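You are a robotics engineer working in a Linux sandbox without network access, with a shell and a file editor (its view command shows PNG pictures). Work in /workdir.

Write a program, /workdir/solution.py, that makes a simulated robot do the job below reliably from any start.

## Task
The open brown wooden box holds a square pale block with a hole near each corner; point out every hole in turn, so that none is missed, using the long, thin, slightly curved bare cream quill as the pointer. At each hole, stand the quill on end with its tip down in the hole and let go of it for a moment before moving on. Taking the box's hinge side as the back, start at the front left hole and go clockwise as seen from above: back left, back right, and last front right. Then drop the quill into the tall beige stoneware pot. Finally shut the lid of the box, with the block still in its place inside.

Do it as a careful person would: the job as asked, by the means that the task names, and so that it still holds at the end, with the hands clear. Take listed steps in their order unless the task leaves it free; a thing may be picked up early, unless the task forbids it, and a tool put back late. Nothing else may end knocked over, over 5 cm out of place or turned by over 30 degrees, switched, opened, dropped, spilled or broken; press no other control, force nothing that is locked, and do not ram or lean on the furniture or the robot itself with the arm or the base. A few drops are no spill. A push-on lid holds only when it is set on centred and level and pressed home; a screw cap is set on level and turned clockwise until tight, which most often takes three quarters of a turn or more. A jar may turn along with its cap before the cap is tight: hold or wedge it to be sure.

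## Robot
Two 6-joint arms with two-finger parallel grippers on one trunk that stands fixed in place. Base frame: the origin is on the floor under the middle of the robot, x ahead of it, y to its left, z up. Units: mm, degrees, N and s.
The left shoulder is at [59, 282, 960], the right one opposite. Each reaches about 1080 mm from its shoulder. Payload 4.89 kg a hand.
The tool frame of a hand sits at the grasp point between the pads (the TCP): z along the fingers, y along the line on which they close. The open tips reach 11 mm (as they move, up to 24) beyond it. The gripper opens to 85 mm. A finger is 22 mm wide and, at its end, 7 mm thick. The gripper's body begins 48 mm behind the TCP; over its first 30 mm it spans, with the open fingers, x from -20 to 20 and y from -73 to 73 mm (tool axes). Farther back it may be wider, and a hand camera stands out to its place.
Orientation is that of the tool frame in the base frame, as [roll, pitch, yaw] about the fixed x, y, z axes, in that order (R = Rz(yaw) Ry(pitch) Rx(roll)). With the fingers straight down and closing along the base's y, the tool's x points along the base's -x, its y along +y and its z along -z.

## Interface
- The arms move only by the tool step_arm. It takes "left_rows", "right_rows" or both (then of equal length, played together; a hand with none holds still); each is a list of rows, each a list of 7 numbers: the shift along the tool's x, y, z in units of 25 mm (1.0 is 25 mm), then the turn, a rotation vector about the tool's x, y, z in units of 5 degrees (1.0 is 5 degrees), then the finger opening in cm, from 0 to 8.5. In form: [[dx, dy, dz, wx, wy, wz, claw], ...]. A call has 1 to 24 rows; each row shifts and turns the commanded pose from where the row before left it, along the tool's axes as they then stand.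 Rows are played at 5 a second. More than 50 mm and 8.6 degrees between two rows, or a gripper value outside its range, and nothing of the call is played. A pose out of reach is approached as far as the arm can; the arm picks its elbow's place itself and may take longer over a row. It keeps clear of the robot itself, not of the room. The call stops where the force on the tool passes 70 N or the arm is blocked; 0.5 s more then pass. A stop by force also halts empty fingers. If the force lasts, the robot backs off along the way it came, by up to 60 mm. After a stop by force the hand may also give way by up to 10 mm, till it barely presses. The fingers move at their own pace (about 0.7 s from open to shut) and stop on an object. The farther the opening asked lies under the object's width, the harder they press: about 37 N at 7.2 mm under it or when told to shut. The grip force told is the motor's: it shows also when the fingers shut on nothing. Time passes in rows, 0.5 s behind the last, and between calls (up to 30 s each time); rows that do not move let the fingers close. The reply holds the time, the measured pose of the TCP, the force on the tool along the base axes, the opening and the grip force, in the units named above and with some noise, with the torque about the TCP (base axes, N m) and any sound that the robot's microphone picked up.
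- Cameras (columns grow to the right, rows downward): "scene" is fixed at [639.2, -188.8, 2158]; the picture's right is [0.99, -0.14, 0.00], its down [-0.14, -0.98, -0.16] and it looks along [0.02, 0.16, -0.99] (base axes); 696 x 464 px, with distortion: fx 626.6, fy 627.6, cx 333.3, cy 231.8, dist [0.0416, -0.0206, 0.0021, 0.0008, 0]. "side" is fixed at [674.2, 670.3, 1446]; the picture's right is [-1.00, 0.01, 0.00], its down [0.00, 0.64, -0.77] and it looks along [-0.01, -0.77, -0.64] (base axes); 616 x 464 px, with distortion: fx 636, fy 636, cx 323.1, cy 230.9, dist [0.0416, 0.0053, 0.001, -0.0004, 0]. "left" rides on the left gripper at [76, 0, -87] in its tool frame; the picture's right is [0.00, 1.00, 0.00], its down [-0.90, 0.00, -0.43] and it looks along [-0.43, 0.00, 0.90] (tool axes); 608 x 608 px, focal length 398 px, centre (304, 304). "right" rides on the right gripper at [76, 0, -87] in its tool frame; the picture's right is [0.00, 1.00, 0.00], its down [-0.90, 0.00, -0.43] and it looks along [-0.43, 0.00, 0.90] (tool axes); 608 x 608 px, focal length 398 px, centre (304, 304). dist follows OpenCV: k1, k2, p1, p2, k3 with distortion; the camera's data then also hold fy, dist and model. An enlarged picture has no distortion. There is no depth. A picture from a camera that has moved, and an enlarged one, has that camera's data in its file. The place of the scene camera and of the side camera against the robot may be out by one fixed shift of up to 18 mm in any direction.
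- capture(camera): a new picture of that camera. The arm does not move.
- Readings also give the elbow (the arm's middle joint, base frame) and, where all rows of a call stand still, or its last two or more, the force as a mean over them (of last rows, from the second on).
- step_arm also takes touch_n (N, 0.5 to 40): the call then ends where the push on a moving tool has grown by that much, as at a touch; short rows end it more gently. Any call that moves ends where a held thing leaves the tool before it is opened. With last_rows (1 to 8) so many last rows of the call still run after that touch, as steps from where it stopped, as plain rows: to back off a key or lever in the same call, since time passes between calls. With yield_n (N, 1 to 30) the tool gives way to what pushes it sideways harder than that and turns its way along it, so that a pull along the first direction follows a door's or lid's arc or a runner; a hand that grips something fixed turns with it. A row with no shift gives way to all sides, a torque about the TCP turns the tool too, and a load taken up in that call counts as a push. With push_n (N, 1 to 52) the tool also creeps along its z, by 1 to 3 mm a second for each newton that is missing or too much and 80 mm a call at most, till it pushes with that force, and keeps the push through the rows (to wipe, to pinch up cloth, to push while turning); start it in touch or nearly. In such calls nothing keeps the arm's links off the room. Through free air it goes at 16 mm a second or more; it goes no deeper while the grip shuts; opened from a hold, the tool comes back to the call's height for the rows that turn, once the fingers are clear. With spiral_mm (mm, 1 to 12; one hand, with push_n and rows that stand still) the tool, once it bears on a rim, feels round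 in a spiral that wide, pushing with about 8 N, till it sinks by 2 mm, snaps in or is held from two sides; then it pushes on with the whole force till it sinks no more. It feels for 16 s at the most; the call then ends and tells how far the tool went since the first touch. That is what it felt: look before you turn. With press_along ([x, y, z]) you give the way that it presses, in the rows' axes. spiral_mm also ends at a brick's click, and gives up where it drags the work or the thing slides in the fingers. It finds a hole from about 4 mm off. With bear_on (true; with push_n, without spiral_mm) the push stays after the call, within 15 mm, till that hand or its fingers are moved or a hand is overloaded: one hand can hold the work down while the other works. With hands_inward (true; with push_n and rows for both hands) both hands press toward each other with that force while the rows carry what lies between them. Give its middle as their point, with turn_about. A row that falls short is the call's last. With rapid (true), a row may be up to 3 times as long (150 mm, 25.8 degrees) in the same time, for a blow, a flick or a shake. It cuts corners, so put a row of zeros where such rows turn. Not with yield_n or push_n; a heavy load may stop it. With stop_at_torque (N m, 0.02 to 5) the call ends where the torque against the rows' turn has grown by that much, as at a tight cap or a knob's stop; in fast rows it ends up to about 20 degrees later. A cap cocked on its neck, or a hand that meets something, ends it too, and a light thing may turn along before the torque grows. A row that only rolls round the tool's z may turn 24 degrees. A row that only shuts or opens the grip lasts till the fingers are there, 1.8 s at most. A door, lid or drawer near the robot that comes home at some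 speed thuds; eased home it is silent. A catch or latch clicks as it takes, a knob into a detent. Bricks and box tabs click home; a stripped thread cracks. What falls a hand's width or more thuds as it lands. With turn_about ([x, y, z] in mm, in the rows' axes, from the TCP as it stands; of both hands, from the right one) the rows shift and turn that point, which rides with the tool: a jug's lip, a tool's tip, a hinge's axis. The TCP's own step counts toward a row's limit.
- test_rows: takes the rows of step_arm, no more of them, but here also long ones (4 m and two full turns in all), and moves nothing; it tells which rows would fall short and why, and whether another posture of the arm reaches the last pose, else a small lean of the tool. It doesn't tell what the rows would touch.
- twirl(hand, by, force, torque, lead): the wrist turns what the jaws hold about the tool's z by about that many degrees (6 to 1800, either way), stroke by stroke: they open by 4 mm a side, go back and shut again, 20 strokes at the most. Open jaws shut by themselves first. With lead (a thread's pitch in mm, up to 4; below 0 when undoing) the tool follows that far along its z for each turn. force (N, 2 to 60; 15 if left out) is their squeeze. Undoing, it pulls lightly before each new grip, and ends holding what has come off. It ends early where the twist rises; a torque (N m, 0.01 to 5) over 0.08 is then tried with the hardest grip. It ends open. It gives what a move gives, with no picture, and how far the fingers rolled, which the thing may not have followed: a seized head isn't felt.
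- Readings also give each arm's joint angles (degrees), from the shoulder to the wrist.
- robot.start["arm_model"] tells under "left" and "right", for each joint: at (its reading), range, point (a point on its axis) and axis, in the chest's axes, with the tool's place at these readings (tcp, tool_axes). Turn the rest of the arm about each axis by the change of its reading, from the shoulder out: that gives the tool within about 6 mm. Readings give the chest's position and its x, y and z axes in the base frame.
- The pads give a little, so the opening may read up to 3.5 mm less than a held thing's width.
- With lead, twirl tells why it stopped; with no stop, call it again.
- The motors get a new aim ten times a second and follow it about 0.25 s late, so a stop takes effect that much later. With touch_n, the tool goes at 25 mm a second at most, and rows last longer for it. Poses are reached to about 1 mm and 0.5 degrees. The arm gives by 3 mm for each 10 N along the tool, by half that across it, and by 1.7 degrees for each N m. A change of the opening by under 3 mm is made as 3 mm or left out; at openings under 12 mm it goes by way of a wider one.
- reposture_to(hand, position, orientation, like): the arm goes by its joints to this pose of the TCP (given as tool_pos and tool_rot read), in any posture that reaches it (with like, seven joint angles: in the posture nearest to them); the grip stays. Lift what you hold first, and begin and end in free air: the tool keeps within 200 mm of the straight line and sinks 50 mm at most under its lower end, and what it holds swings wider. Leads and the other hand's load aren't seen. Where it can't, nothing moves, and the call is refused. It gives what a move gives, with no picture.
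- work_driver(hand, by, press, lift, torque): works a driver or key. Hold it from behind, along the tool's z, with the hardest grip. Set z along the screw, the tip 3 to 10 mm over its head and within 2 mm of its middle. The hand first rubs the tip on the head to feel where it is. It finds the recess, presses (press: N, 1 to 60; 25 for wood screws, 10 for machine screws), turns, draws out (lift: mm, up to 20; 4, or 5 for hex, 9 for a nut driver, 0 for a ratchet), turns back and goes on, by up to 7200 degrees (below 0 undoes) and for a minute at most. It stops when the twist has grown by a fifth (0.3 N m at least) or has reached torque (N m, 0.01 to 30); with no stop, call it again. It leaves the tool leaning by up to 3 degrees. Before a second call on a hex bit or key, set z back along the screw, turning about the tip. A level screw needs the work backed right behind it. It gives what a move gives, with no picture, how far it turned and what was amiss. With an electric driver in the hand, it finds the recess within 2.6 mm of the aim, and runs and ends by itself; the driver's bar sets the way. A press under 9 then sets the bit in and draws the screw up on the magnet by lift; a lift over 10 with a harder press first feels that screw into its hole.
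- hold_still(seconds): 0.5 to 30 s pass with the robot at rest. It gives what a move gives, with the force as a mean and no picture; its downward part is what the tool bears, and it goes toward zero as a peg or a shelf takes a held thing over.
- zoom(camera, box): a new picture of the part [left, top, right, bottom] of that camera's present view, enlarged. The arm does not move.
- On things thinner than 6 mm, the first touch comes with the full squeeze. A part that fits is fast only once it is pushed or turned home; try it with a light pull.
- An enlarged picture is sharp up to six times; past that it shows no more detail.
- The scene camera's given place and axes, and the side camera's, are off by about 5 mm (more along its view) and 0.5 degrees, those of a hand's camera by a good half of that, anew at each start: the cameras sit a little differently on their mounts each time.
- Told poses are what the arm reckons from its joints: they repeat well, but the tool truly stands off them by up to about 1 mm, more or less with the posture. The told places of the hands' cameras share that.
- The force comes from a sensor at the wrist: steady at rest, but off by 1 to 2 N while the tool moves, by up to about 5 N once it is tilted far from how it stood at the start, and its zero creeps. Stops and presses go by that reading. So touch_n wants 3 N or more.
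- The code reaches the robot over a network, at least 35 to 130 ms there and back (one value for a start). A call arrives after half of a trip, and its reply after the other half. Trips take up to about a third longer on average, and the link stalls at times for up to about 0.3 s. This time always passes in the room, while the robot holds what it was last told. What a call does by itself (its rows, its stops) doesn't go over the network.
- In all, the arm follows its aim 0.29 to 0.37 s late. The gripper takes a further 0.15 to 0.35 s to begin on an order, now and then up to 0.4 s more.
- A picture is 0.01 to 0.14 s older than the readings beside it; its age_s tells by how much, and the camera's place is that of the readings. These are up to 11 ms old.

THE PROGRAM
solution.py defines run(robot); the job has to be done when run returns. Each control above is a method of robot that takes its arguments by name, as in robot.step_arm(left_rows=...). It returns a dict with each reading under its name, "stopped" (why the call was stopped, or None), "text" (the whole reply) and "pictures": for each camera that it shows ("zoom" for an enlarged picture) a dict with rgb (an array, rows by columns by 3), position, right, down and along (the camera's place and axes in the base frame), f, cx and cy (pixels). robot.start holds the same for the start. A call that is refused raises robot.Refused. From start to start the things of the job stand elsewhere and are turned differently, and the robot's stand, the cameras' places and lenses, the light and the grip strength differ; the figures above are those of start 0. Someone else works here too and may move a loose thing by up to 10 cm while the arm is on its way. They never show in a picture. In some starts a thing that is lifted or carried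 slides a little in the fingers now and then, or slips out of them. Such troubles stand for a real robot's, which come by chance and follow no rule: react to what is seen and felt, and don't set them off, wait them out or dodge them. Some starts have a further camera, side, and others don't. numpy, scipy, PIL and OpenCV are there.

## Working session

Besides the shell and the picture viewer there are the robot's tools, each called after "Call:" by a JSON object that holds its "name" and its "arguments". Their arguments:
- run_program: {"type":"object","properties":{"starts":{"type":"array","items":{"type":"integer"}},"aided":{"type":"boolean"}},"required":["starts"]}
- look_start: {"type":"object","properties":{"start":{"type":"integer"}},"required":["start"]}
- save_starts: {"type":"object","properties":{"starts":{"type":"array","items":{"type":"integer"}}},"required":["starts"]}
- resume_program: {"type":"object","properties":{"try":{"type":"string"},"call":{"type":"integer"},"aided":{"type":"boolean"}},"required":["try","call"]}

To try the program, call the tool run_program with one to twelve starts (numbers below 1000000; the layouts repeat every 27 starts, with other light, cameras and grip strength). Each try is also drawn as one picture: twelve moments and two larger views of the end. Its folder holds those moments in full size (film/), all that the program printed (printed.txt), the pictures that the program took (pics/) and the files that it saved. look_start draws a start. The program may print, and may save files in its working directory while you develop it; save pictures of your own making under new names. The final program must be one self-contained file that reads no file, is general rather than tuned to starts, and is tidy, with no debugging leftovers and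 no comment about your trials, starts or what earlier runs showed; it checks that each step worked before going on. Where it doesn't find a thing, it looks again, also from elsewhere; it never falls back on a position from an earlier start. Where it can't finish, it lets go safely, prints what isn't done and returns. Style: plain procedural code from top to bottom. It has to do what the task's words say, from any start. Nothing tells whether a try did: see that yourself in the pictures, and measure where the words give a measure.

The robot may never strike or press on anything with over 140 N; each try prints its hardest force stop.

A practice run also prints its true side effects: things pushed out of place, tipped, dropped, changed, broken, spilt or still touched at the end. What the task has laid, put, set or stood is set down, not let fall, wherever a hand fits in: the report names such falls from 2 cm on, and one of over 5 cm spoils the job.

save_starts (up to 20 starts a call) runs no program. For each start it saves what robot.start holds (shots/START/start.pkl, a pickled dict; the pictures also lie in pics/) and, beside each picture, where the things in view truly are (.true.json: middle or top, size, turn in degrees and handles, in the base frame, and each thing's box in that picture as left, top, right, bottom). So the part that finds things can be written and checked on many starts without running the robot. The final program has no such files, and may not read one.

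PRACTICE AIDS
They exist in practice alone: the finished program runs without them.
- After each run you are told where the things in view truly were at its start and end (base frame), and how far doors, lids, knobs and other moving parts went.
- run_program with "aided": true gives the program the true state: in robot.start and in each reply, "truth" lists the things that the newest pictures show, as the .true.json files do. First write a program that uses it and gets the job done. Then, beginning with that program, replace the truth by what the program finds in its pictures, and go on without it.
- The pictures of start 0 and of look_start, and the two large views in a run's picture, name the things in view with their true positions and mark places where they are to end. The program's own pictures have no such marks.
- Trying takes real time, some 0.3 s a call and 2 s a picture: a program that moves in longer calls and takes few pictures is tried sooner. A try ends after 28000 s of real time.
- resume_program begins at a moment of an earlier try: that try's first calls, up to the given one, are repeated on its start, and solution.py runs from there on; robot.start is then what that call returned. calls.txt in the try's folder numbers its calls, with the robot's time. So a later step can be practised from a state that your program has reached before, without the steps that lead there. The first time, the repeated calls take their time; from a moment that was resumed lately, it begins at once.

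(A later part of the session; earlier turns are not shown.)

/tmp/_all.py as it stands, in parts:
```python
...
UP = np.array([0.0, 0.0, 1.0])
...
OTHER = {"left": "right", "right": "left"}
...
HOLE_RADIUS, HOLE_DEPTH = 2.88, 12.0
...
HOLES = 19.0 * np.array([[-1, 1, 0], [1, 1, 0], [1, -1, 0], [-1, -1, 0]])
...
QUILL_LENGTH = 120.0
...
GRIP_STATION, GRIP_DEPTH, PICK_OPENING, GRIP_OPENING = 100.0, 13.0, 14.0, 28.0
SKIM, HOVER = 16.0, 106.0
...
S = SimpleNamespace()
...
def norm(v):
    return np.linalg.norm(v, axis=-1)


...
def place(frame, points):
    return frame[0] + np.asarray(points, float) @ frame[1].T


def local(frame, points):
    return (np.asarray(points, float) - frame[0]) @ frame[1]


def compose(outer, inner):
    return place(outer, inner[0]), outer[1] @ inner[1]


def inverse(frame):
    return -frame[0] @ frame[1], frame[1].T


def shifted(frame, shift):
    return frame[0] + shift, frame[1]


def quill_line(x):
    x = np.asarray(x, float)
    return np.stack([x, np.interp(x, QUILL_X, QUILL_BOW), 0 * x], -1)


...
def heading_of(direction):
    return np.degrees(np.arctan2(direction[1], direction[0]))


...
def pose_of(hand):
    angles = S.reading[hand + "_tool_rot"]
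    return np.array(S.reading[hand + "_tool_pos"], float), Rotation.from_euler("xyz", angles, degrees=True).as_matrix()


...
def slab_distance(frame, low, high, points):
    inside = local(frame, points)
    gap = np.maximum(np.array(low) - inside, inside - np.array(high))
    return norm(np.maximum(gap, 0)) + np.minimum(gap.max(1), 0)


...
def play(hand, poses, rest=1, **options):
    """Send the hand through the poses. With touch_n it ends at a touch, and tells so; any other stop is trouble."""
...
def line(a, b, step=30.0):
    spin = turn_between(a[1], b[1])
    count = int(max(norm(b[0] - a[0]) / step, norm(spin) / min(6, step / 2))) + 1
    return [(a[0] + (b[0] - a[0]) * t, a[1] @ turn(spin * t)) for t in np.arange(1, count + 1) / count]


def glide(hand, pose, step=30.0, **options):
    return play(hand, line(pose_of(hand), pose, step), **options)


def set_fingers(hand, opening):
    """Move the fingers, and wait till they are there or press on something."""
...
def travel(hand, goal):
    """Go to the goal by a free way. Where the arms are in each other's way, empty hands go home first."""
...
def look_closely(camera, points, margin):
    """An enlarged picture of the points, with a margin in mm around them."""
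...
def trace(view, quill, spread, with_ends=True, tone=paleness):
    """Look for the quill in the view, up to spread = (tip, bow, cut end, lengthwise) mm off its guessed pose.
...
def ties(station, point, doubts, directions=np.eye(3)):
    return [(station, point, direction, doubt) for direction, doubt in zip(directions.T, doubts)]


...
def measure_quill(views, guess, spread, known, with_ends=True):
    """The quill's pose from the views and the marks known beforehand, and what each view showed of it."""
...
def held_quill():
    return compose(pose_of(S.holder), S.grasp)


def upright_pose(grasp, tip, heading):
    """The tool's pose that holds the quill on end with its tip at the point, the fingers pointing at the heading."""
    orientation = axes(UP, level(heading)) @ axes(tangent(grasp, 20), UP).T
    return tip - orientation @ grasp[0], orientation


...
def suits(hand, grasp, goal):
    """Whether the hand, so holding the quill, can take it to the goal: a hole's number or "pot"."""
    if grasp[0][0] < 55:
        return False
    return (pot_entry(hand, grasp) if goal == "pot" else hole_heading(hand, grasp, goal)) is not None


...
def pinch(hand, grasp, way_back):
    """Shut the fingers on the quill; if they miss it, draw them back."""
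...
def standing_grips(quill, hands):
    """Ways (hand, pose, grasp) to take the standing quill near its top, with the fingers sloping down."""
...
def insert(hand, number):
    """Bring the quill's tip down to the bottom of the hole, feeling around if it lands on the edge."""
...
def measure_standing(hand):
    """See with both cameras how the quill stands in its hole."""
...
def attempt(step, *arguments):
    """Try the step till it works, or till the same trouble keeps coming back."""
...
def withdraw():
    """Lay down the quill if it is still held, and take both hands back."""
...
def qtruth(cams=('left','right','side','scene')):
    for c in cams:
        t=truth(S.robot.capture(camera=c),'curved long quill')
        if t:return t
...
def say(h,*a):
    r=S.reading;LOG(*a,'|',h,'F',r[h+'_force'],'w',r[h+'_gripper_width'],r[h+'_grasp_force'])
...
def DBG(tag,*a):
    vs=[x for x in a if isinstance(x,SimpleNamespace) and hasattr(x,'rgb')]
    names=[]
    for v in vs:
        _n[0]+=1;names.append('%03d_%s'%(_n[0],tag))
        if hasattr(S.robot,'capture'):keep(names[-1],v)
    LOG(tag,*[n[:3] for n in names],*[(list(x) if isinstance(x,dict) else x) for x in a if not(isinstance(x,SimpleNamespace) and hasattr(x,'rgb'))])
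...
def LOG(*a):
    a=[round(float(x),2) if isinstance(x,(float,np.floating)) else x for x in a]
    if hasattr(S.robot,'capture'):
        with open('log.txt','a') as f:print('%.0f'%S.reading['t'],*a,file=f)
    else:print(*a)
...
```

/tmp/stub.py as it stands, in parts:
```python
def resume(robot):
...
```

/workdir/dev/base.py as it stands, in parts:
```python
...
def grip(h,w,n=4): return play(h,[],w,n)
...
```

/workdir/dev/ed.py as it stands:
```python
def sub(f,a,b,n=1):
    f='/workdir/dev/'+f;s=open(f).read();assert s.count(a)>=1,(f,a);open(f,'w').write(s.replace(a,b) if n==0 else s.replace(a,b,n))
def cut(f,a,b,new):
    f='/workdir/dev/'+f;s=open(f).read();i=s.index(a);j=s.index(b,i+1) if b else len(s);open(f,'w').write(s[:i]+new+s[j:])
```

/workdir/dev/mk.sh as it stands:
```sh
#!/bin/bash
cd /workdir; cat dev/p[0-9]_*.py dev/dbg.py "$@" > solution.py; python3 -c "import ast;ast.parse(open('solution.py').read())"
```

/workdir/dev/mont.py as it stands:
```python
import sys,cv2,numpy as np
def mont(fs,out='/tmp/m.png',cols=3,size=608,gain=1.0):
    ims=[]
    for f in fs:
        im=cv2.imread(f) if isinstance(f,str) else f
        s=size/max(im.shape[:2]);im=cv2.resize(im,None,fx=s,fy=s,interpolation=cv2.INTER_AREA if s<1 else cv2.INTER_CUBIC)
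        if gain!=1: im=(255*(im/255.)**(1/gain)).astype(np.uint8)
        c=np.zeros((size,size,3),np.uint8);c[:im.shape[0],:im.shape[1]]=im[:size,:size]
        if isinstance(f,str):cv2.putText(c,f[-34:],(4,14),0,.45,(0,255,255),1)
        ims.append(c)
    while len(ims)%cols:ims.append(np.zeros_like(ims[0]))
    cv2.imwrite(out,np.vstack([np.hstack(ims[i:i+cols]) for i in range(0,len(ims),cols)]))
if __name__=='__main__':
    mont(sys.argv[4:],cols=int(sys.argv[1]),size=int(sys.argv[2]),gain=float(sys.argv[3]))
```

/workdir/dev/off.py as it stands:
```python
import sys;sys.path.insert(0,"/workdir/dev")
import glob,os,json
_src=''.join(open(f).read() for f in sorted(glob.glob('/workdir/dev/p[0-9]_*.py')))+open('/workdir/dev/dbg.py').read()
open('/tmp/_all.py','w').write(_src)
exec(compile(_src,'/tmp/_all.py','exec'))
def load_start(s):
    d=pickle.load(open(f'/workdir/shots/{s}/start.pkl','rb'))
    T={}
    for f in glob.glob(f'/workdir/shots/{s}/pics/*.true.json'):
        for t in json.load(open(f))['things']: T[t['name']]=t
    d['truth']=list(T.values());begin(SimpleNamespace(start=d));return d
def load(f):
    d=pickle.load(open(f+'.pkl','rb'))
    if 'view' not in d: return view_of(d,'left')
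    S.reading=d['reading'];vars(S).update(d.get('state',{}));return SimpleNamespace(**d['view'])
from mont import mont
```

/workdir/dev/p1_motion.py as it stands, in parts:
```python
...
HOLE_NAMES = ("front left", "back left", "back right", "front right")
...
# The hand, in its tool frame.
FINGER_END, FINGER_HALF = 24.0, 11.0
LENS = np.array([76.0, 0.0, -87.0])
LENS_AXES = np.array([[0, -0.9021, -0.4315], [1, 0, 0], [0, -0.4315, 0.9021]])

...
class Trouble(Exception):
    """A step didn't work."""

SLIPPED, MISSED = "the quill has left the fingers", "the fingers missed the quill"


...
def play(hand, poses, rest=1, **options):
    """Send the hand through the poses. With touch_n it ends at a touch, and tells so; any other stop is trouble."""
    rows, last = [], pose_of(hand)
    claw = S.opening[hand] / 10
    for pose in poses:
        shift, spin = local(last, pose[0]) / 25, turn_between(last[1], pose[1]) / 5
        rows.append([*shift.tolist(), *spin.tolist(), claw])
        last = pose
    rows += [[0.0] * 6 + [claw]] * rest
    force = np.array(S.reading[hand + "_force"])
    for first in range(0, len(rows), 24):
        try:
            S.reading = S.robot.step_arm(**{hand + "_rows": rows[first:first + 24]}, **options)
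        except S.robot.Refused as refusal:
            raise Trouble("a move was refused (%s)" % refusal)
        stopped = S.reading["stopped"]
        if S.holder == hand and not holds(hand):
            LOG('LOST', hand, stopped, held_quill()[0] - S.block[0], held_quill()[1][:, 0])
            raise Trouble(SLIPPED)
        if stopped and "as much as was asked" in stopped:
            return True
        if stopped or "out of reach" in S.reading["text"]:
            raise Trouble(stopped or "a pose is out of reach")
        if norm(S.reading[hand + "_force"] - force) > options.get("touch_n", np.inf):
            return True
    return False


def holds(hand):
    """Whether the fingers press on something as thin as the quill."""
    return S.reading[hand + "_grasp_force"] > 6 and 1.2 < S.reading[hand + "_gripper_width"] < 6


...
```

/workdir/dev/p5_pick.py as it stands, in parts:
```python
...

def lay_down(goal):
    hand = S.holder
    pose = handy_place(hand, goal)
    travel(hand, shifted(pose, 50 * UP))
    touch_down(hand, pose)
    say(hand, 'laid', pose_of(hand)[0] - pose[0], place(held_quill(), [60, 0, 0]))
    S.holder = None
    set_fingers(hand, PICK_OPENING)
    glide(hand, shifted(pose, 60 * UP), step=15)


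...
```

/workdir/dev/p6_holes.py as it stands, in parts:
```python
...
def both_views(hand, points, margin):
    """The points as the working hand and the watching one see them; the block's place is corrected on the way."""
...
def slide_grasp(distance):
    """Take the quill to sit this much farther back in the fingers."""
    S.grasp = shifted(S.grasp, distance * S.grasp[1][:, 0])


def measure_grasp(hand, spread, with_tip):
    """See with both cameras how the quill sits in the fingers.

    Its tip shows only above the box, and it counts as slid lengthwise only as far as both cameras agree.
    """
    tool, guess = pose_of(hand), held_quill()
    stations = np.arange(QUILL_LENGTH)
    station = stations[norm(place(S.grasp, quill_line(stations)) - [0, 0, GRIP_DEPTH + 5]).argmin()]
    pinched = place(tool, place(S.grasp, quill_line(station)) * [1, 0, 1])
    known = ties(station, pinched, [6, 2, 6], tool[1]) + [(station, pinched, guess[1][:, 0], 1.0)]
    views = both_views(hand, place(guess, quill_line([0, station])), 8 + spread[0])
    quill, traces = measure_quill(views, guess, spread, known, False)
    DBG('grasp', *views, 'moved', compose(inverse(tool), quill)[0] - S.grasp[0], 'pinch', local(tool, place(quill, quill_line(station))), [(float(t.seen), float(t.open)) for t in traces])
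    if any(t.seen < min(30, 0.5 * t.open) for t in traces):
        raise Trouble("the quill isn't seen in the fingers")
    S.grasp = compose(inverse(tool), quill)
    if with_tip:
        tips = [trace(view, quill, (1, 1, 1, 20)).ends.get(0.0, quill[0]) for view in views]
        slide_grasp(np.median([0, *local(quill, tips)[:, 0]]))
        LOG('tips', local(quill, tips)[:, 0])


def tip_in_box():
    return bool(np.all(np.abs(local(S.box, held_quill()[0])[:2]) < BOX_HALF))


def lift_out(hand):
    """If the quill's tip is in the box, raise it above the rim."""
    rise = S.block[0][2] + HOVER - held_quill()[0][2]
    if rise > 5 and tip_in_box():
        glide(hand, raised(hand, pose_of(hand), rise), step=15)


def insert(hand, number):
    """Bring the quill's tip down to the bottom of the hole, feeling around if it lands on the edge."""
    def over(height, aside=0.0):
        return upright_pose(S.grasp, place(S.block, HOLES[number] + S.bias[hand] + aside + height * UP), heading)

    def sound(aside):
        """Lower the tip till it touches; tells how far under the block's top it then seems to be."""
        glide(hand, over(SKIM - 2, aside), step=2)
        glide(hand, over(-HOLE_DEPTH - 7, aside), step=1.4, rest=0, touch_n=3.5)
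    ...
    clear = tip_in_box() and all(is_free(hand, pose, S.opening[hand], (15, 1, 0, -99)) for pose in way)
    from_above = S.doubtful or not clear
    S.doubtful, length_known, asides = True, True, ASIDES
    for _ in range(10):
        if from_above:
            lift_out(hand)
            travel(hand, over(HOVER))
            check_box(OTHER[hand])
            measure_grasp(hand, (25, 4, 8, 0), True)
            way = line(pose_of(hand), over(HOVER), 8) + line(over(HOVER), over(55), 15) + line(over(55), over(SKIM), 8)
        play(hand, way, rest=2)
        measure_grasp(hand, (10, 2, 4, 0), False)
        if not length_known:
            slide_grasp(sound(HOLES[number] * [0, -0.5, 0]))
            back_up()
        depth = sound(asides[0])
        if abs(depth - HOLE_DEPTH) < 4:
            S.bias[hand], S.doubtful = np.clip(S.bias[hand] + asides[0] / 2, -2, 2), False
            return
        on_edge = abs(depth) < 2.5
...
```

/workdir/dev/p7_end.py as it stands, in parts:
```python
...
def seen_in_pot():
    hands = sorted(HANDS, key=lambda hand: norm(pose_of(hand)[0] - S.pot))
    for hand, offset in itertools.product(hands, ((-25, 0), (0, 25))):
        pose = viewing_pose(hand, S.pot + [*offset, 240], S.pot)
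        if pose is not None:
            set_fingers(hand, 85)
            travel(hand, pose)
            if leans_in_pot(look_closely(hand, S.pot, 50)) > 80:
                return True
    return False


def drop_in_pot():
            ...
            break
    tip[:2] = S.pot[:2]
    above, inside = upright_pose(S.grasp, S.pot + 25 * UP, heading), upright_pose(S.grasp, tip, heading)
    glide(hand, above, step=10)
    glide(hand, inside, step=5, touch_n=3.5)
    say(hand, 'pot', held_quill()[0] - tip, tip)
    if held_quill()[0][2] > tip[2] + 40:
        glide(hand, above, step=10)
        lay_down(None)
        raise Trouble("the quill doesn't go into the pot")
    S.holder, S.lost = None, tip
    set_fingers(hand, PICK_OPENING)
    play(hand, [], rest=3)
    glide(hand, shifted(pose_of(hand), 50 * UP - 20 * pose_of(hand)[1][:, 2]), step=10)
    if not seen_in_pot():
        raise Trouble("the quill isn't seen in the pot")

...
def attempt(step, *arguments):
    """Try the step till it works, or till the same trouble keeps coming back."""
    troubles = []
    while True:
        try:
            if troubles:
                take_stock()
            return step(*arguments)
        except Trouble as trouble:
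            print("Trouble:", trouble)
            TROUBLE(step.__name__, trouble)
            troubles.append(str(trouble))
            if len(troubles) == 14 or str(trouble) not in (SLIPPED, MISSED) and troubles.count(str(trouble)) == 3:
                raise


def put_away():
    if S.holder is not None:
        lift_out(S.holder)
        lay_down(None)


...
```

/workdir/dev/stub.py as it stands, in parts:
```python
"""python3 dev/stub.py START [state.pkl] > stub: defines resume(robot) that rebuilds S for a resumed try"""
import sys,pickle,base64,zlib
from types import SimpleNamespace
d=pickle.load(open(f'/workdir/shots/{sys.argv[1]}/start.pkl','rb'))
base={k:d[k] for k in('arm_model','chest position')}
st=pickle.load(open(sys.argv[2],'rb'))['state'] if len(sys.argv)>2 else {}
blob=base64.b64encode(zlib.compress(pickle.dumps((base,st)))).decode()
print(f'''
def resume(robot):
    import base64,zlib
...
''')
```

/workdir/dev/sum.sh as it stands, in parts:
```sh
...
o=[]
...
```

View /tmp/m.png

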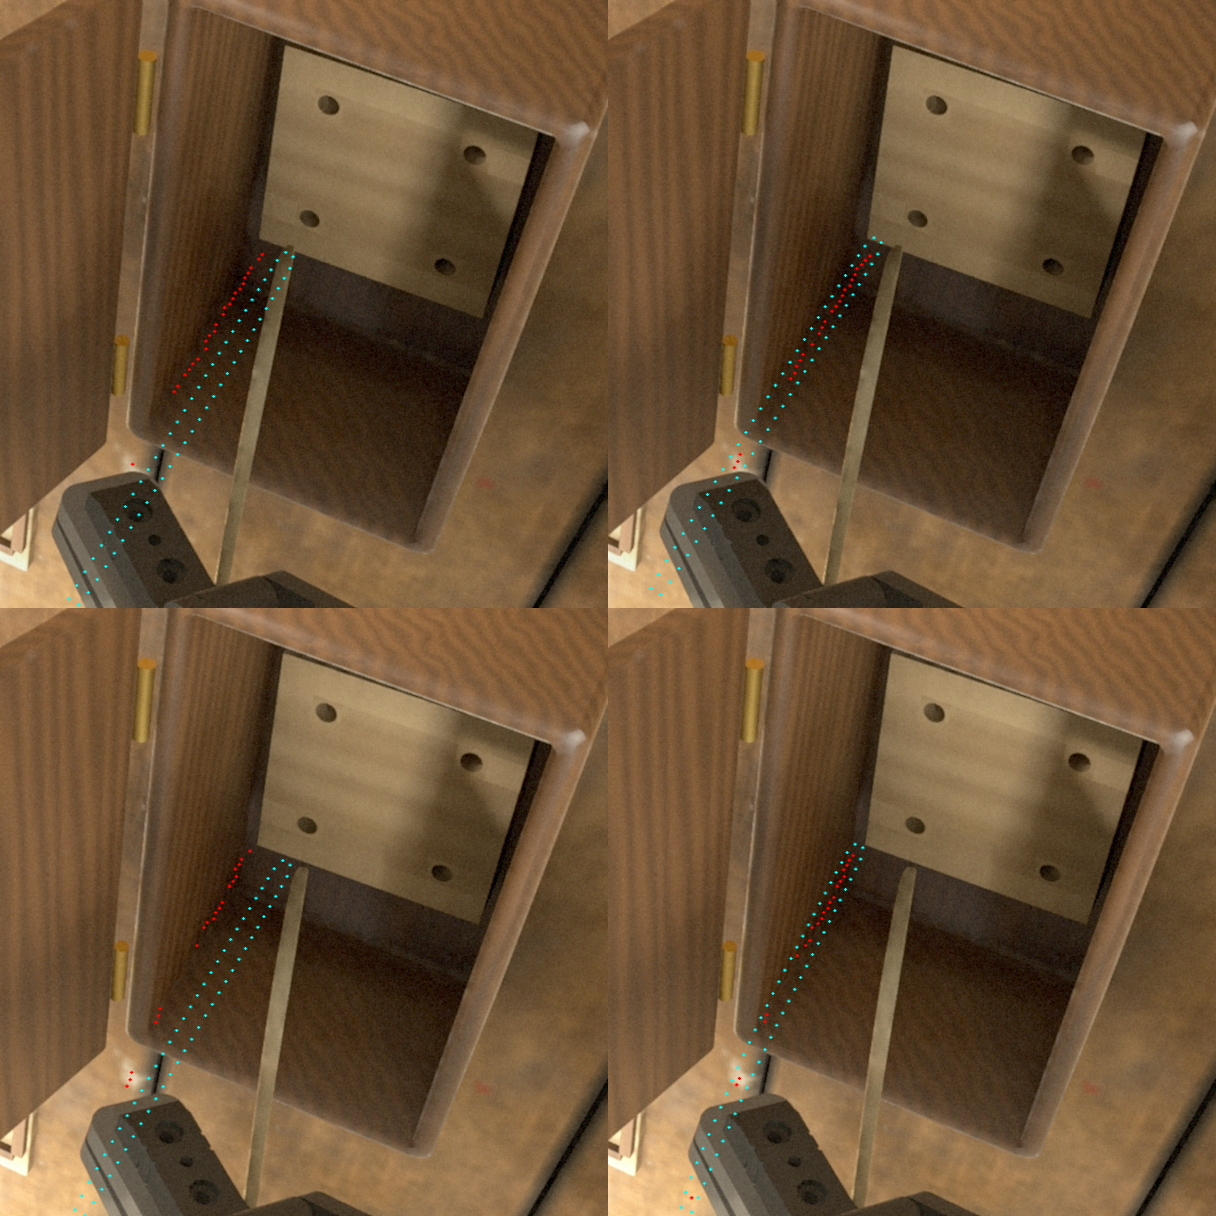

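```bash
cd /workdir; awk '$2>=644 && $2<=672' runs/039_start3002/calls.txt; ls shots | tr '\n' ' '
```

```text
308 644.4 s step_arm
309 646.4 s step_arm
310 648.6 s step_arm
311 652.0 s step_arm
312 652.2 s zoom
313 652.3 s zoom
314 654.6 s step_arm
315 656.2 s step_arm
316 658.6 s step_arm
317 661.0 s step_arm
318 662.6 s step_arm
319 667.7 s step_arm
320 667.8 s zoom
321 670.1 s step_arm
322 670.2 s zoom
323 670.3 s zoom
0 1 10 11 12 13 14 15 16 17 18 19 2 20 21 22 23 24 25 26 27 28 29 3 30 31 32 33 34 35 36 37 38 39 4 5 50020 50021 50023 6 7 8 9 
```

Call:
{"name": "save_starts", "arguments": {"starts": [3002]}}

```text
shots/3002: start.pkl, pics/000_scene.true.json, pics/000_right.true.json, pics/000_left.true.json, pics/000_side.true.json
```

```bash
cd /workdir; python3 dev/stub.py 3002 runs/039_start3002/089_stand.pkl > /tmp/stub3002.py; cat > /tmp/y.py <<'EOF'
def run(robot):
    resume(robot)
    S.opening={'left':GRIP_OPENING+8,'right':85.0}
    hand='left'
    measure_standing(hand)
    def snap(tag):
        v=look_closely('right',np.vstack([place(S.block,1.2*HOLES),pose_of(hand)[0]]),25)
        DBG(tag,v);q=qtruth(('right',));LOG('TRUTH',q and (q['centre'],q['yaw'],q['tilt']));say(hand,tag,pose_of(hand)[0]-S.block[0])
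    goal=1
    grips = list(standing_grips(S.standing, (S.worker, OTHER[S.worker])))
    hand, pose, _ = next((grip for grip in grips if suits(grip[0], grip[2], goal)), grips[0])
    LOG(pose[0]-S.block[0],pose[1])
    set_fingers(hand, GRIP_OPENING)
    travel(hand, shifted(pose, -40 * pose[1][:, 2]))
    glide(hand, pose, step=8, rest=2)
    snap('before')
    pinch(hand, compose(inverse(pose), S.standing), -45 * pose[1][:, 2])
    snap('pinched')
    hole, heading = place(S.block, HOLES[S.hole]), heading_of(pose[1][:, 2])
    inside, outside = (upright_pose(S.grasp, hole + height * UP, heading) for height in (2 - HOLE_DEPTH, SKIM))
    way=line(pose_of(hand), inside, 4)
    play(hand,way[:len(way)//2]);snap('half')
    play(hand,way[len(way)//2:]);snap('up')
    play(hand, line(inside, outside, 3), rest=2);snap('out')
EOF
bash dev/mk.sh /tmp/stub3002.py /tmp/y.py
```

```text
(no output)
```

Call:
{"name": "resume_program", "arguments": {"try": "039_start3002", "call": 313, "aided": true}}

```text
start 3002: the program ran to its end; ended at 673 s after 23 calls; force stops 0; side effects: quill upright curved is still touched; picture: runs/041_start3002/film.png
truly, at the start (base frame, mm): curved long quill middle [682.0, 106.0, 762.0], turned 26.0 degrees; first jig hole top [761.0, 269.0, 771.0], turned -90.0 degrees; third jig hole top [799.0, 269.0, 771.0], turned -90.0 degrees; fourth jig hole top [799.0, 231.0, 771.0], turned -90.0 degrees; second jig hole top [761.0, 231.0, 771.0], turned -90.0 degrees; stoneware feather pot middle [775.0, -81.0, 822.0], turned -115.0 degrees; chair box lid middle [832.0, 250.0, 882.0], turned to 92.1 degrees (shut 0.0, open 105.0)
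truly, at the end (base frame, mm): curved long quill middle [748.0, 263.0, 857.0], turned -167.0 degrees; first jig hole top [761.0, 263.0, 771.0], turned -86.0 degrees; third jig hole top [799.0, 266.0, 771.0], turned -86.0 degrees; fourth jig hole top [801.0, 228.0, 771.0], turned -86.0 degrees; second jig hole top [763.0, 225.0, 771.0], turned -86.0 degrees; stoneware feather pot middle [775.0, -81.0, 822.0], turned -115.0 degrees; chair box lid middle [844.0, 250.0, 880.0], turned to 105.0 degrees (shut 0.0, open 105.0); wooden chair box middle [781.0, 248.0, 795.0], turned -87.0 degrees; four-hole leg jig middle [781.0, 245.0, 774.0], turned -86.0 degrees; dark grey feather middle [932.0, 90.0, 763.0], turned 65.0 degrees; pencil middle [975.0, 375.0, 764.0], turned 3.0 degrees; thick quill rail middle [981.0, 135.0, 762.0], turned -112.0 degrees; plywood gluing jig middle [945.0, 485.0, 765.0], turned -90.0 degrees; pointed clear quill tube middle [1040.0, 168.0, 762.0], turned -92.0 degrees; small spotted feather middle [1010.0, 124.0, 763.0], turned 6.0 degrees; clear quill offcut middle [1071.0, 194.0, 762.0], turned -87.0 degrees
truly, parts that move: chair box lid turns from 0 (shut) to 105 (open) degrees: 92.1 at the start, 92.1 to 105 on the way, 105 at the end
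```

```bash
cd /workdir; d=runs/041_start3002; cat $d/log.txt | sed 's/  */ /g'; python3 dev/mont.py 3 500 1.3 $d/00[3-7]_*.png
```

```text
654 stand 001 002 [ 2.82 0.53 -11.76] [-0.28 -0.11 0.96] [(35.0, 56.5, [120.0]), (104.0, 106.5, [120.0])]
654 [-56.59 8.59 89.2 ] [[-0.41 -0.01 0.91]
 [ 0.15 0.99 0.07]
 [-0.9 0.17 -0.4 ]]
660 before 003
660 TRUTH ([747.0, 259.0, 829.0], -151.0, 75)
660 before [-57.46 8.4 88.79] | left F [2.4, -2.2, 0.3] w 28.0 0.1
665 pinched | left F [2.6, -2.2, 0.7] w 3.5 28.0
665 pinched 004
665 TRUTH ([747.0, 259.0, 829.0], -153.0, 75)
665 pinched [-57.46 8.4 88.79] | left F [2.6, -2.2, 0.7] w 3.5 28.0
667 half 005
667 TRUTH ([754.0, 261.0, 830.0], -144.0, 82)
667 half [-44.76 11.3 93.19] | left F [1.9, -1.3, 0.8] w 3.5 27.6
669 up 006
669 TRUTH ([748.0, 262.0, 831.0], -166.0, 76)
669 up [-30.06 13.7 98.19] | left F [1.4, -1.0, 0.3] w 2.4 24.8
672 out 007
672 TRUTH ([748.0, 263.0, 857.0], -167.0, 76)
672 out [-29.16 14.2 124.59] | left F [1.8, -1.2, 0.1] w 2.4 25.0
```

View /tmp/m.png

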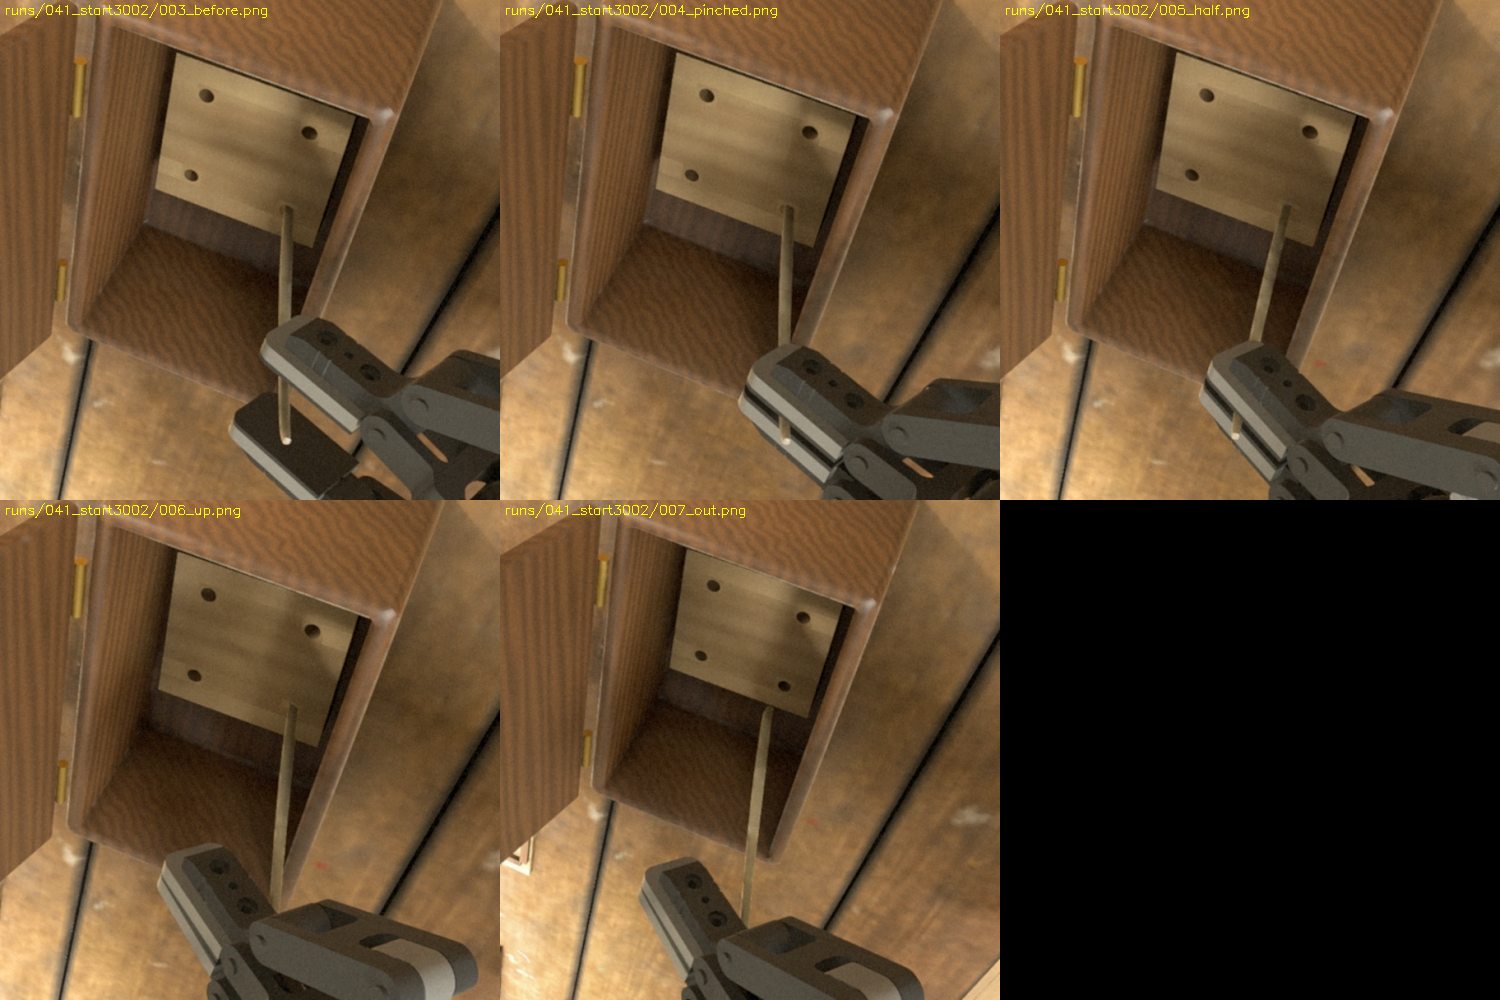

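```bash
cd /workdir; nproc; cat > /tmp/t.py <<'EOF'
import sys;sys.path.insert(0,'/workdir/dev')
exec(open('/workdir/dev/off.py').read())
import multiprocessing as mp,time
cv2.setNumThreads(1)
load_start(50020)
pairs=[]
for d in sorted(glob.glob('runs/02[5-9]_*')+glob.glob('runs/03[2-9]_*')):
    fs=sorted(glob.glob(d+'/*_grasp.pkl'))
    pairs+=[(fs[i][:-4],fs[i+1][:-4]) for i in range(0,len(fs)-1,2)]
def one(p):
    views=[load(p[0]),load(p[1])]
    hand=S.holder
    tool, guess = pose_of(hand), held_quill()
    stations = np.arange(QUILL_LENGTH)
    station = stations[norm(place(S.grasp, quill_line(stations)) - [0, 0, GRIP_DEPTH + 5]).argmin()]
    pinched = place(tool, place(S.grasp, quill_line(station)) * [1, 0, 1])
    spread=(25,4,8,0) if guess[0][2]-S.block[0][2]>60 else (10,2,4,0)
    out=[]
    for reach,pl in ((spread,6),((25,4,32,0),25)):
        t0=time.time()
        known = ties(station, pinched, [pl, 2, pl], tool[1]) + [(station, pinched, guess[1][:, 0], 1.0)]
        quill, traces = measure_quill(views, guess, reach, known, False)
        pts=local(tool,place(quill,quill_line(stations)))
        gap=slab_distance((np.zeros(3),np.eye(3)),[-11,-2,-14],[11,2,24],pts).min()
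        out.append(dict(tip=quill[0],tr=[(t.seen,t.pale,t.open) for t in traces],gap=gap,pinch=local(tool,place(quill,quill_line(station))),moved=norm(quill[0]-guess[0]),t=time.time()-t0))
    return p[0],out
with mp.Pool() as P:R=P.map(one,pairs)
pickle.dump(R,open('/tmp/R.pkl','wb'))
print(len(R))
EOF
time python3 /tmp/t.py; cat > /tmp/u.py <<'EOF'
import pickle,numpy as np
np.set_printoptions(precision=1,suppress=True,linewidth=200)
R=pickle.load(open('/tmp/R.pkl','rb'))
m=lambda o:sum(a+b for a,b,c in o['tr'])
print('time',np.mean([o[1]['t'] for _,o in R]))
for f,(a,b) in R:
    d=np.linalg.norm(a['tip']-b['tip'])
    if d>1.0 or m(b)>m(a)+15 or a['gap']>0:
        print(f[5:-6],'d %.1f'%d,'m',m(a),m(b),np.array(a['tr']).ravel().round(0),np.array(b['tr']).ravel().round(0),'gap %.0f %.0f'%(a['gap'],b['gap']))
good=[a for f,(a,b) in R if np.linalg.norm(a['tip']-b['tip'])<1]
T=np.array([a['tr'] for a in good])
for v in (0,1):
    print(v,'seen/open',np.percentile(T[:,v,0]/T[:,v,2],[0,1,5,25,50])*100,'pale/open',np.percentile(T[:,v,1]/T[:,v,2],[0,1,5,25,50])*100,'pale',np.percentile(T[:,v,1],[0,1,5,25,50]))
EOF
python3 /tmp/u.py
```

```text
2
297
time 0.6151949524478078
025_start0/093 d 0.0 m 278.5 278.5 [ 80.  57.  80.  77.  64. 116.] [ 80.  57.  80.  78.  64. 116.] gap 2 2
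025_start5/034 d 0.0 m 255.5 254.5 [ 80.  57.  81.  84.  34. 106.] [ 80.  57.  81.  83.  34. 106.] gap 1 1
025_start6/033 d 0.0 m 313.5 313.5 [ 62.  61.  62. 103.  87. 116.] [ 62.  61.  62. 103.  87. 116.] gap 1 1
026_start1091/025 d 0.0 m 211.5 211.5 [ 80.  44.  80.  87.   1. 110.] [ 80.  44.  80.  87.   1. 110.] gap 0 0
026_start1091/027 d 0.0 m 260.0 260.0 [ 44.  40.  54.  92.  84. 100.] [ 44.  40.  54.  92.  84. 100.] gap 0 0
026_start1092/041 d 0.0 m 296.5 295.5 [ 74.  43.  77.  94.  85. 112.] [ 74.  42.  77.  94.  85. 112.] gap 0 0
026_start1092/045 d 0.0 m 273.0 273.0 [ 70.  26.  72.  96.  81. 107.] [ 70.  26.  72.  96.  81. 107.] gap 0 1
026_start1103/039 d 6.2 m 241.5 317.0 [78. 69. 80. 51. 44. 88.] [78. 72. 79. 87. 80. 88.] gap -1 -2
027_start1108/067 d 0.1 m 208.5 205.5 [ 79.  42.  80.  80.   8. 110.] [ 79.  42.  80.  78.   8. 109.] gap 0 -0
027_start1108/069 d 0.0 m 297.5 297.5 [55. 53. 55. 96. 94. 98.] [55. 53. 55. 96. 94. 98.] gap 0 0
029_start1111/038 d 0.0 m 256.0 255.5 [ 80.  43.  80.  90.  42. 116.] [ 80.  43.  80.  90.  42. 116.] gap 1 1
029_start1111/040 d 0.0 m 273.5 272.5 [ 48.  42.  55.  94.  90. 104.] [ 46.  42.  55.  94.  90. 104.] gap 0 0
029_start1116/033 d 0.0 m 218.0 218.5 [ 79.  44.  80.  82.  14. 116.] [ 80.  44.  80.  82.  14. 116.] gap 1 1
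029_start1116/035 d 0.0 m 278.0 278.0 [ 49.  41.  56.  98.  90. 104.] [ 49.  41.  56.  98.  90. 104.] gap 1 1
029_start1116/039 d 0.0 m 320.5 320.5 [84. 84. 84. 80. 73. 86.] [84. 84. 84. 80. 73. 86.] gap 0 0
029_start1116/043 d 0.0 m 317.5 317.5 [84. 82. 84. 84. 68. 90.] [84. 82. 84. 84. 68. 90.] gap 0 0
029_start1116/047 d 0.0 m 285.0 285.0 [69. 65. 71. 80. 70. 88.] [69. 65. 71. 80. 70. 88.] gap 0 0
039_start3002/090 d 6.8 m 229.5 353.5 [84. 83. 84. 48. 14. 92.] [108.  96. 108.  76.  74.  85.] gap -2 1
039_start3002/092 d 15.3 m 212.5 362.5 [83. 80. 83. 46.  4. 98.] [108.  94. 108.  83.  78.  83.] gap -2 -0
039_start3002/094 d 23.5 m 203.5 367.5 [ 80.  80.  82.  36.   8. 104.] [107.  92. 111.  86.  82.  86.] gap -1 -0
039_start3002/096 d 31.6 m 156.0 366.0 [ 48.  46.  82.  48.  14. 116.] [108.  92. 112.  89.  76.  89.] gap 1 0
039_start3002/100 d 1.0 m 140.0 151.0 [ 46.  46.  80.  43.   4. 111.] [ 40.  40.  74.  59.  12. 116.] gap -1 11
039_start3002/102 d 26.0 m 116.5 130.0 [ 37.  37.  58.  39.   4. 116.] [ 37.  37.  51.  44.  12. 116.] gap 5 8
039_start3002/104 d 6.6 m 129.0 123.0 [ 41.  41.  56.  43.   4. 103.] [ 32.  32.  52.  48.  10. 103.] gap 9 19
039_start3002/106 d 8.8 m 101.0 126.5 [ 28.  28.  38.  34.  10. 105.] [39. 39. 40. 34. 14. 81.] gap 17 -1
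039_start3002/108 d 0.1 m 112.5 111.0 [32. 32. 32. 44.  5. 98.] [32. 32. 32. 43.  5. 98.] gap 25 25
039_start3002/110 d 0.1 m 70.5 69.5 [ 4.  4. 16. 54.  8. 88.] [ 4.  4. 16. 54.  7. 88.] gap 33 33
039_start50048/026 d 0.0 m 269.0 269.5 [ 80.  43.  80.  80.  67. 114.] [ 80.  43.  80.  80.  67. 114.] gap 1 1
039_start50048/028 d 0.0 m 283.0 283.5 [ 54.  43.  56.  94.  92. 104.] [ 54.  43.  56.  94.  92. 104.] gap 1 1
039_start50048/032 d 0.0 m 326.0 326.0 [84. 84. 84. 80. 76. 86.] [84. 84. 84. 80. 76. 86.] gap 0 0
039_start50048/036 d 0.0 m 321.0 321.0 [85. 84. 85. 83. 69. 88.] [85. 84. 85. 83. 69. 88.] gap 0 0
039_start50048/040 d 0.0 m 288.0 288.0 [74. 66. 74. 82. 65. 84.] [74. 66. 74. 82. 65. 86.] gap 0 0
0 seen/open [ 25.8  57.8  86.   98.2 100. ] pale/open [ 4.7 17.2 50.5 70.5 92.8] pale [ 4.   6.3 39.2 43.5 65.8]
1 seen/open [35.8 53.6 66.7 84.6 92.9] pale/open [ 0.9  4.9 14.7 63.7 80.1] pale [ 1.   4.9 15.2 60.2 69.5]
real	2m3.870s
user	3m50.663s
sys	0m10.447s
```

```bash
cd /workdir; cat > /tmp/u.py <<'EOF'
import pickle,numpy as np
np.set_printoptions(precision=1,suppress=True,linewidth=200)
R=pickle.load(open('/tmp/R.pkl','rb'))
G=[(f,a,b) for f,(a,b) in R if not('3002' in f and f[-9:-6]>'096')]
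print('d',np.percentile([np.linalg.norm(a['tip']-b['tip']) for f,a,b in G],[50,90,95,98]))
T=np.array([b['tr'] for f,a,b in G])
for v in (0,1):
    print(v,'seen/open',np.sort(T[:,v,0]/T[:,v,2])[:8]*100,'seen',np.sort(T[:,v,0])[:8])
print('moved',np.sort([b['moved'] for f,a,b in G])[-25:])
print('gap',np.sort([b['gap'] for f,a,b in G])[-5:])
EOF
python3 /tmp/u.py; d=runs/039_start50050;  python3 dev/mont.py 3 400 1.3 $d/*inpot.png
```

```text
d [0.  0.1 0.1 0.2]
0 seen/open [53.2 58.5 60.2 63.8 67.9 69.3 76.2 80.5] seen [29.5 34.  36.  37.  38.  43.5 43.5 44. ]
1 seen/open [52.8 53.9 55.8 56.1 59.2 60.5 62.6 63.7] seen [57.5 58.  59.5 60.  60.  60.  60.  60.5]
moved [ 2.5  2.5  2.6  2.6  2.7  2.7  2.8  2.9  2.9  3.   3.1  3.7  3.9  4.1  4.7  5.   5.8  6.3  6.4  6.9  8.5  8.6  9.1 14.1 23.3]
gap [1.1 1.2 1.3 1.4 2.4]
```

View /tmp/m.png

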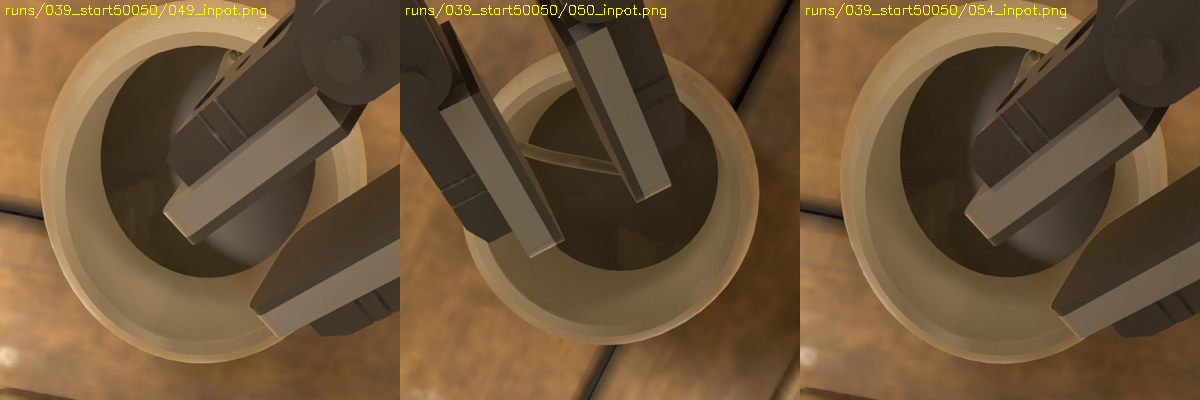

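```bash
cd /workdir; cat > /tmp/e4.py <<'EOF'
import sys; sys.path.insert(0,'dev')
from ed import *
sub('p7_end.py','''            set_fingers(hand, 85)
            travel(hand, pose)
            if leans_in_pot''','''            if norm(pose_of(OTHER[hand])[0] - S.pot) < 150:
                travel(OTHER[hand], S.home[OTHER[hand]])
            set_fingers(hand, 85)
            travel(hand, pose)
            if leans_in_pot''')
cut('p6_holes.py','def measure_grasp(','def tip_in_box','''def measure_grasp(hand, with_tip):
    """See with both cameras how the quill sits in the fingers. If that can't be made out, lay it down.

    Its tip shows only above the box, and it counts as slid lengthwise only as far as both cameras agree.
    """
    tool, guess = pose_of(hand), held_quill()
    stations = np.arange(QUILL_LENGTH)
    station = stations[norm(place(S.grasp, quill_line(stations)) - [0, 0, GRIP_DEPTH + 5]).argmin()]
    pinched = place(tool, place(S.grasp, quill_line(station)) * [1, 0, 1])
    known = ties(station, pinched, [25, 2, 25], tool[1]) + [(station, pinched, guess[1][:, 0], 1.0)]
    views = both_views(hand, place(guess, quill_line([0, station])), 33 if with_tip else 18)
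    quill, traces = measure_quill(views, guess, (25, 4, 32, 0), known, False)
    points = place(quill, quill_line(stations))
    DBG('grasp', *views, 'moved', compose(inverse(tool), quill)[0] - S.grasp[0], 'pinch', local(tool, place(quill, quill_line(station))), [(float(t.seen), float(t.open)) for t in traces])
    if any(t.seen < min(45, 0.45 * t.open) for t in traces) or slab_distance(tool, *PADS, points).min() > 6:
        lay_down(None)
        raise Trouble("the quill isn't seen in the fingers")
    S.grasp = compose(inverse(tool), quill)
    if with_tip:
        tips = [trace(view, quill, (1, 1, 1, 20)).ends.get(0.0, quill[0]) for view in views]
        slide_grasp(np.median([0, *local(quill, tips)[:, 0]]))
        LOG('tips', local(quill, tips)[:, 0])
    if norm(points - place(guess, quill_line(stations))).max() > 8:
        raise Trouble(SHIFTED)


''')
sub('p6_holes.py','measure_grasp(hand, (25, 4, 8, 0), True)','measure_grasp(hand, True)')
sub('p6_holes.py','measure_grasp(hand, (10, 2, 4, 0), False)','measure_grasp(hand, False)')
sub('p1_motion.py','''FINGER_END, FINGER_HALF = 24.0, 11.0
''','''FINGER_END, FINGER_HALF = 24.0, 11.0
PADS = [-FINGER_HALF, -2, -14], [FINGER_HALF, 2, FINGER_END]
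''')
sub('p1_motion.py','''SLIPPED, MISSED = "the quill has left the fingers", "the fingers missed the quill"
''','''SLIPPED, SHIFTED, MISSED = "the quill has left the fingers", "the quill has shifted", "the fingers missed the quill"
''')
sub('p7_end.py','(SLIPPED, MISSED)','(SLIPPED, SHIFTED, MISSED)')
sub('p7_end.py','''        lift_out(S.holder)
        lay_down(None)''','''        lay_down(None)''')
s=open('dev/p6_holes.py').read()
i=s.index('def tip_in_box');j=s.index('def insert')
blk=s[i:j];open('dev/p6_holes.py','w').write(s[:i]+s[j:])
sub('p5_pick.py','def lay_down(goal):\n    hand = S.holder\n',blk+'def lay_down(goal):\n    hand = S.holder\n    lift_out(hand)\n')
EOF
python3 /tmp/e4.py; grep -n "lay_down" dev/p*.py
```

```text
dev/p5_pick.py:390:def lay_down(goal):
dev/p5_pick.py:412:    lay_down(goal)
dev/p6_holes.py:34:        lay_down(None)
dev/p6_holes.py:176:            lay_down(goal)
dev/p7_end.py:12:        lay_down("pot")
dev/p7_end.py:64:        lay_down(None)
dev/p7_end.py:185:        lay_down(None)
```

```bash
cd /workdir; cat > /tmp/e5.py <<'EOF'
import sys; sys.path.insert(0,'dev')
from ed import *
sub('p1_motion.py','''        if S.holder == hand and not holds(hand):''','''        if S.holder == hand and (not holds(hand) or "left the tool" in str(stopped)):''')
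EOF
python3 /tmp/e5.py; cat > /tmp/y.py <<'EOF'
def run(robot):
    resume(robot)
    S.opening={'left':GRIP_OPENING+8,'right':85.0}
    steps = [("pointing out the %s hole" % name, point_out, number) for number, name in enumerate(HOLE_NAMES)][1:]
    steps += [("dropping the quill into the pot", drop_in_pot), ("shutting the lid", shut_lid)]
    measure_standing('left')
    while steps:
        attempt(*steps[0][1:])
        DBG('done', steps[0][0], S.reading['t'])
        steps.pop(0)
    print("Done.")
    withdraw()
EOF
bash dev/mk.sh /tmp/stub3002.py /tmp/y.py
```

```text
(no output)
```

Call:
{"name": "resume_program", "arguments": {"try": "039_start3002", "call": 313, "aided": true}}

```text
start 3002: the program ran to its end; ended at 1004 s after 172 calls; force stops 0; side effects: none; picture: runs/042_start3002/film.png
truly, at the start (base frame, mm): curved long quill middle [682.0, 106.0, 762.0], turned 26.0 degrees; first jig hole top [761.0, 269.0, 771.0], turned -90.0 degrees; third jig hole top [799.0, 269.0, 771.0], turned -90.0 degrees; fourth jig hole top [799.0, 231.0, 771.0], turned -90.0 degrees; second jig hole top [761.0, 231.0, 771.0], turned -90.0 degrees; stoneware feather pot middle [775.0, -81.0, 822.0], turned -115.0 degrees; chair box lid middle [832.0, 250.0, 882.0], turned to 92.1 degrees (shut 0.0, open 105.0)
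truly, at the end (base frame, mm): curved long quill middle [788.0, -79.0, 822.0], turned 16.0 degrees; first jig hole top [754.0, 261.0, 771.0], turned -87.0 degrees; third jig hole top [792.0, 263.0, 771.0], turned -87.0 degrees; fourth jig hole top [794.0, 225.0, 771.0], turned -87.0 degrees; second jig hole top [756.0, 223.0, 771.0], turned -87.0 degrees; stoneware feather pot middle [775.0, -81.0, 822.0], turned -115.0 degrees; chair box lid middle [773.0, 248.0, 835.0], turned to -0.0 degrees (shut 0.0, open 105.0)
truly, parts that move: chair box lid turns from 0 (shut) to 105 (open) degrees: 92.1 at the start, -0 to 105 on the way, -0 at the end
Trouble: the quill has left the fingers
Done.
```

```bash
cd /workdir; bash dev/sum.sh 042 'in|TROUBLE|TRUTH|LOST|STOP|fgrip|reached|laid|noblock|lifted|inpot|press|grip|tips|box|down' 120
```

```text
== 042_start3002 Done.
   h1:-13 h2:-12 h3:-13 
   779 LOST left stopped in row 9 (left hand): the held thing left the tool; the commanded pose is now the measured one [ -
   779 TROUBLE drop_in_pot the quill has left the fingers
   779 TRUTH ([834.0, 85.0, 764.0], 20.0, 90)
   792 inpot 017 [ 4. 4. 5.5 2. 2.5 3. 1. 2. 4. 9. 27. 12. 9. 0. ]
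   794 inpot 018 [ 1. 8. 7. 0. 0. 0.5 2. 1. 1.5 2. 14. 10. 8. 8.5]
   807 inpot 019 [10. 11. 11. 18.5 10.5 19. 31.5 24. 14. 29.5 25.5 22.5 12. 4.5]
   813 inpot 020 [ 7. 15.5 23.5 9.5 4. 11. 9. 5.5 3. 8. 10.5 6. 17. 8. ]
   815 grip left (60, 0, 0)
   845 laid [-0.16 -0.19 1.58] [768.51 85.86 762.99] |L [0.0, -0.2, 1.6] w 3.5 27.7
   866 grip left (100.0, 20, 0)
   919 inpot 035 [115.5 115. 29. 14.5 3. 6. 18. 29.5 25. 17.5 25. 18. 25. 41.5]
   951 box 036 037 [ 0.5 -2.1 2.1 91. ] 0.96
   958 box 038 039 [ 0. 1. 0.3 91. ] 0.98
   980 down [ 0.64 -0.29 0.2 ] |L [2.5, -2.3, 2.0] w 11.5 19.4
```

```bash
cd /workdir; bash dev/mk.sh
```

```text
(no output)
```

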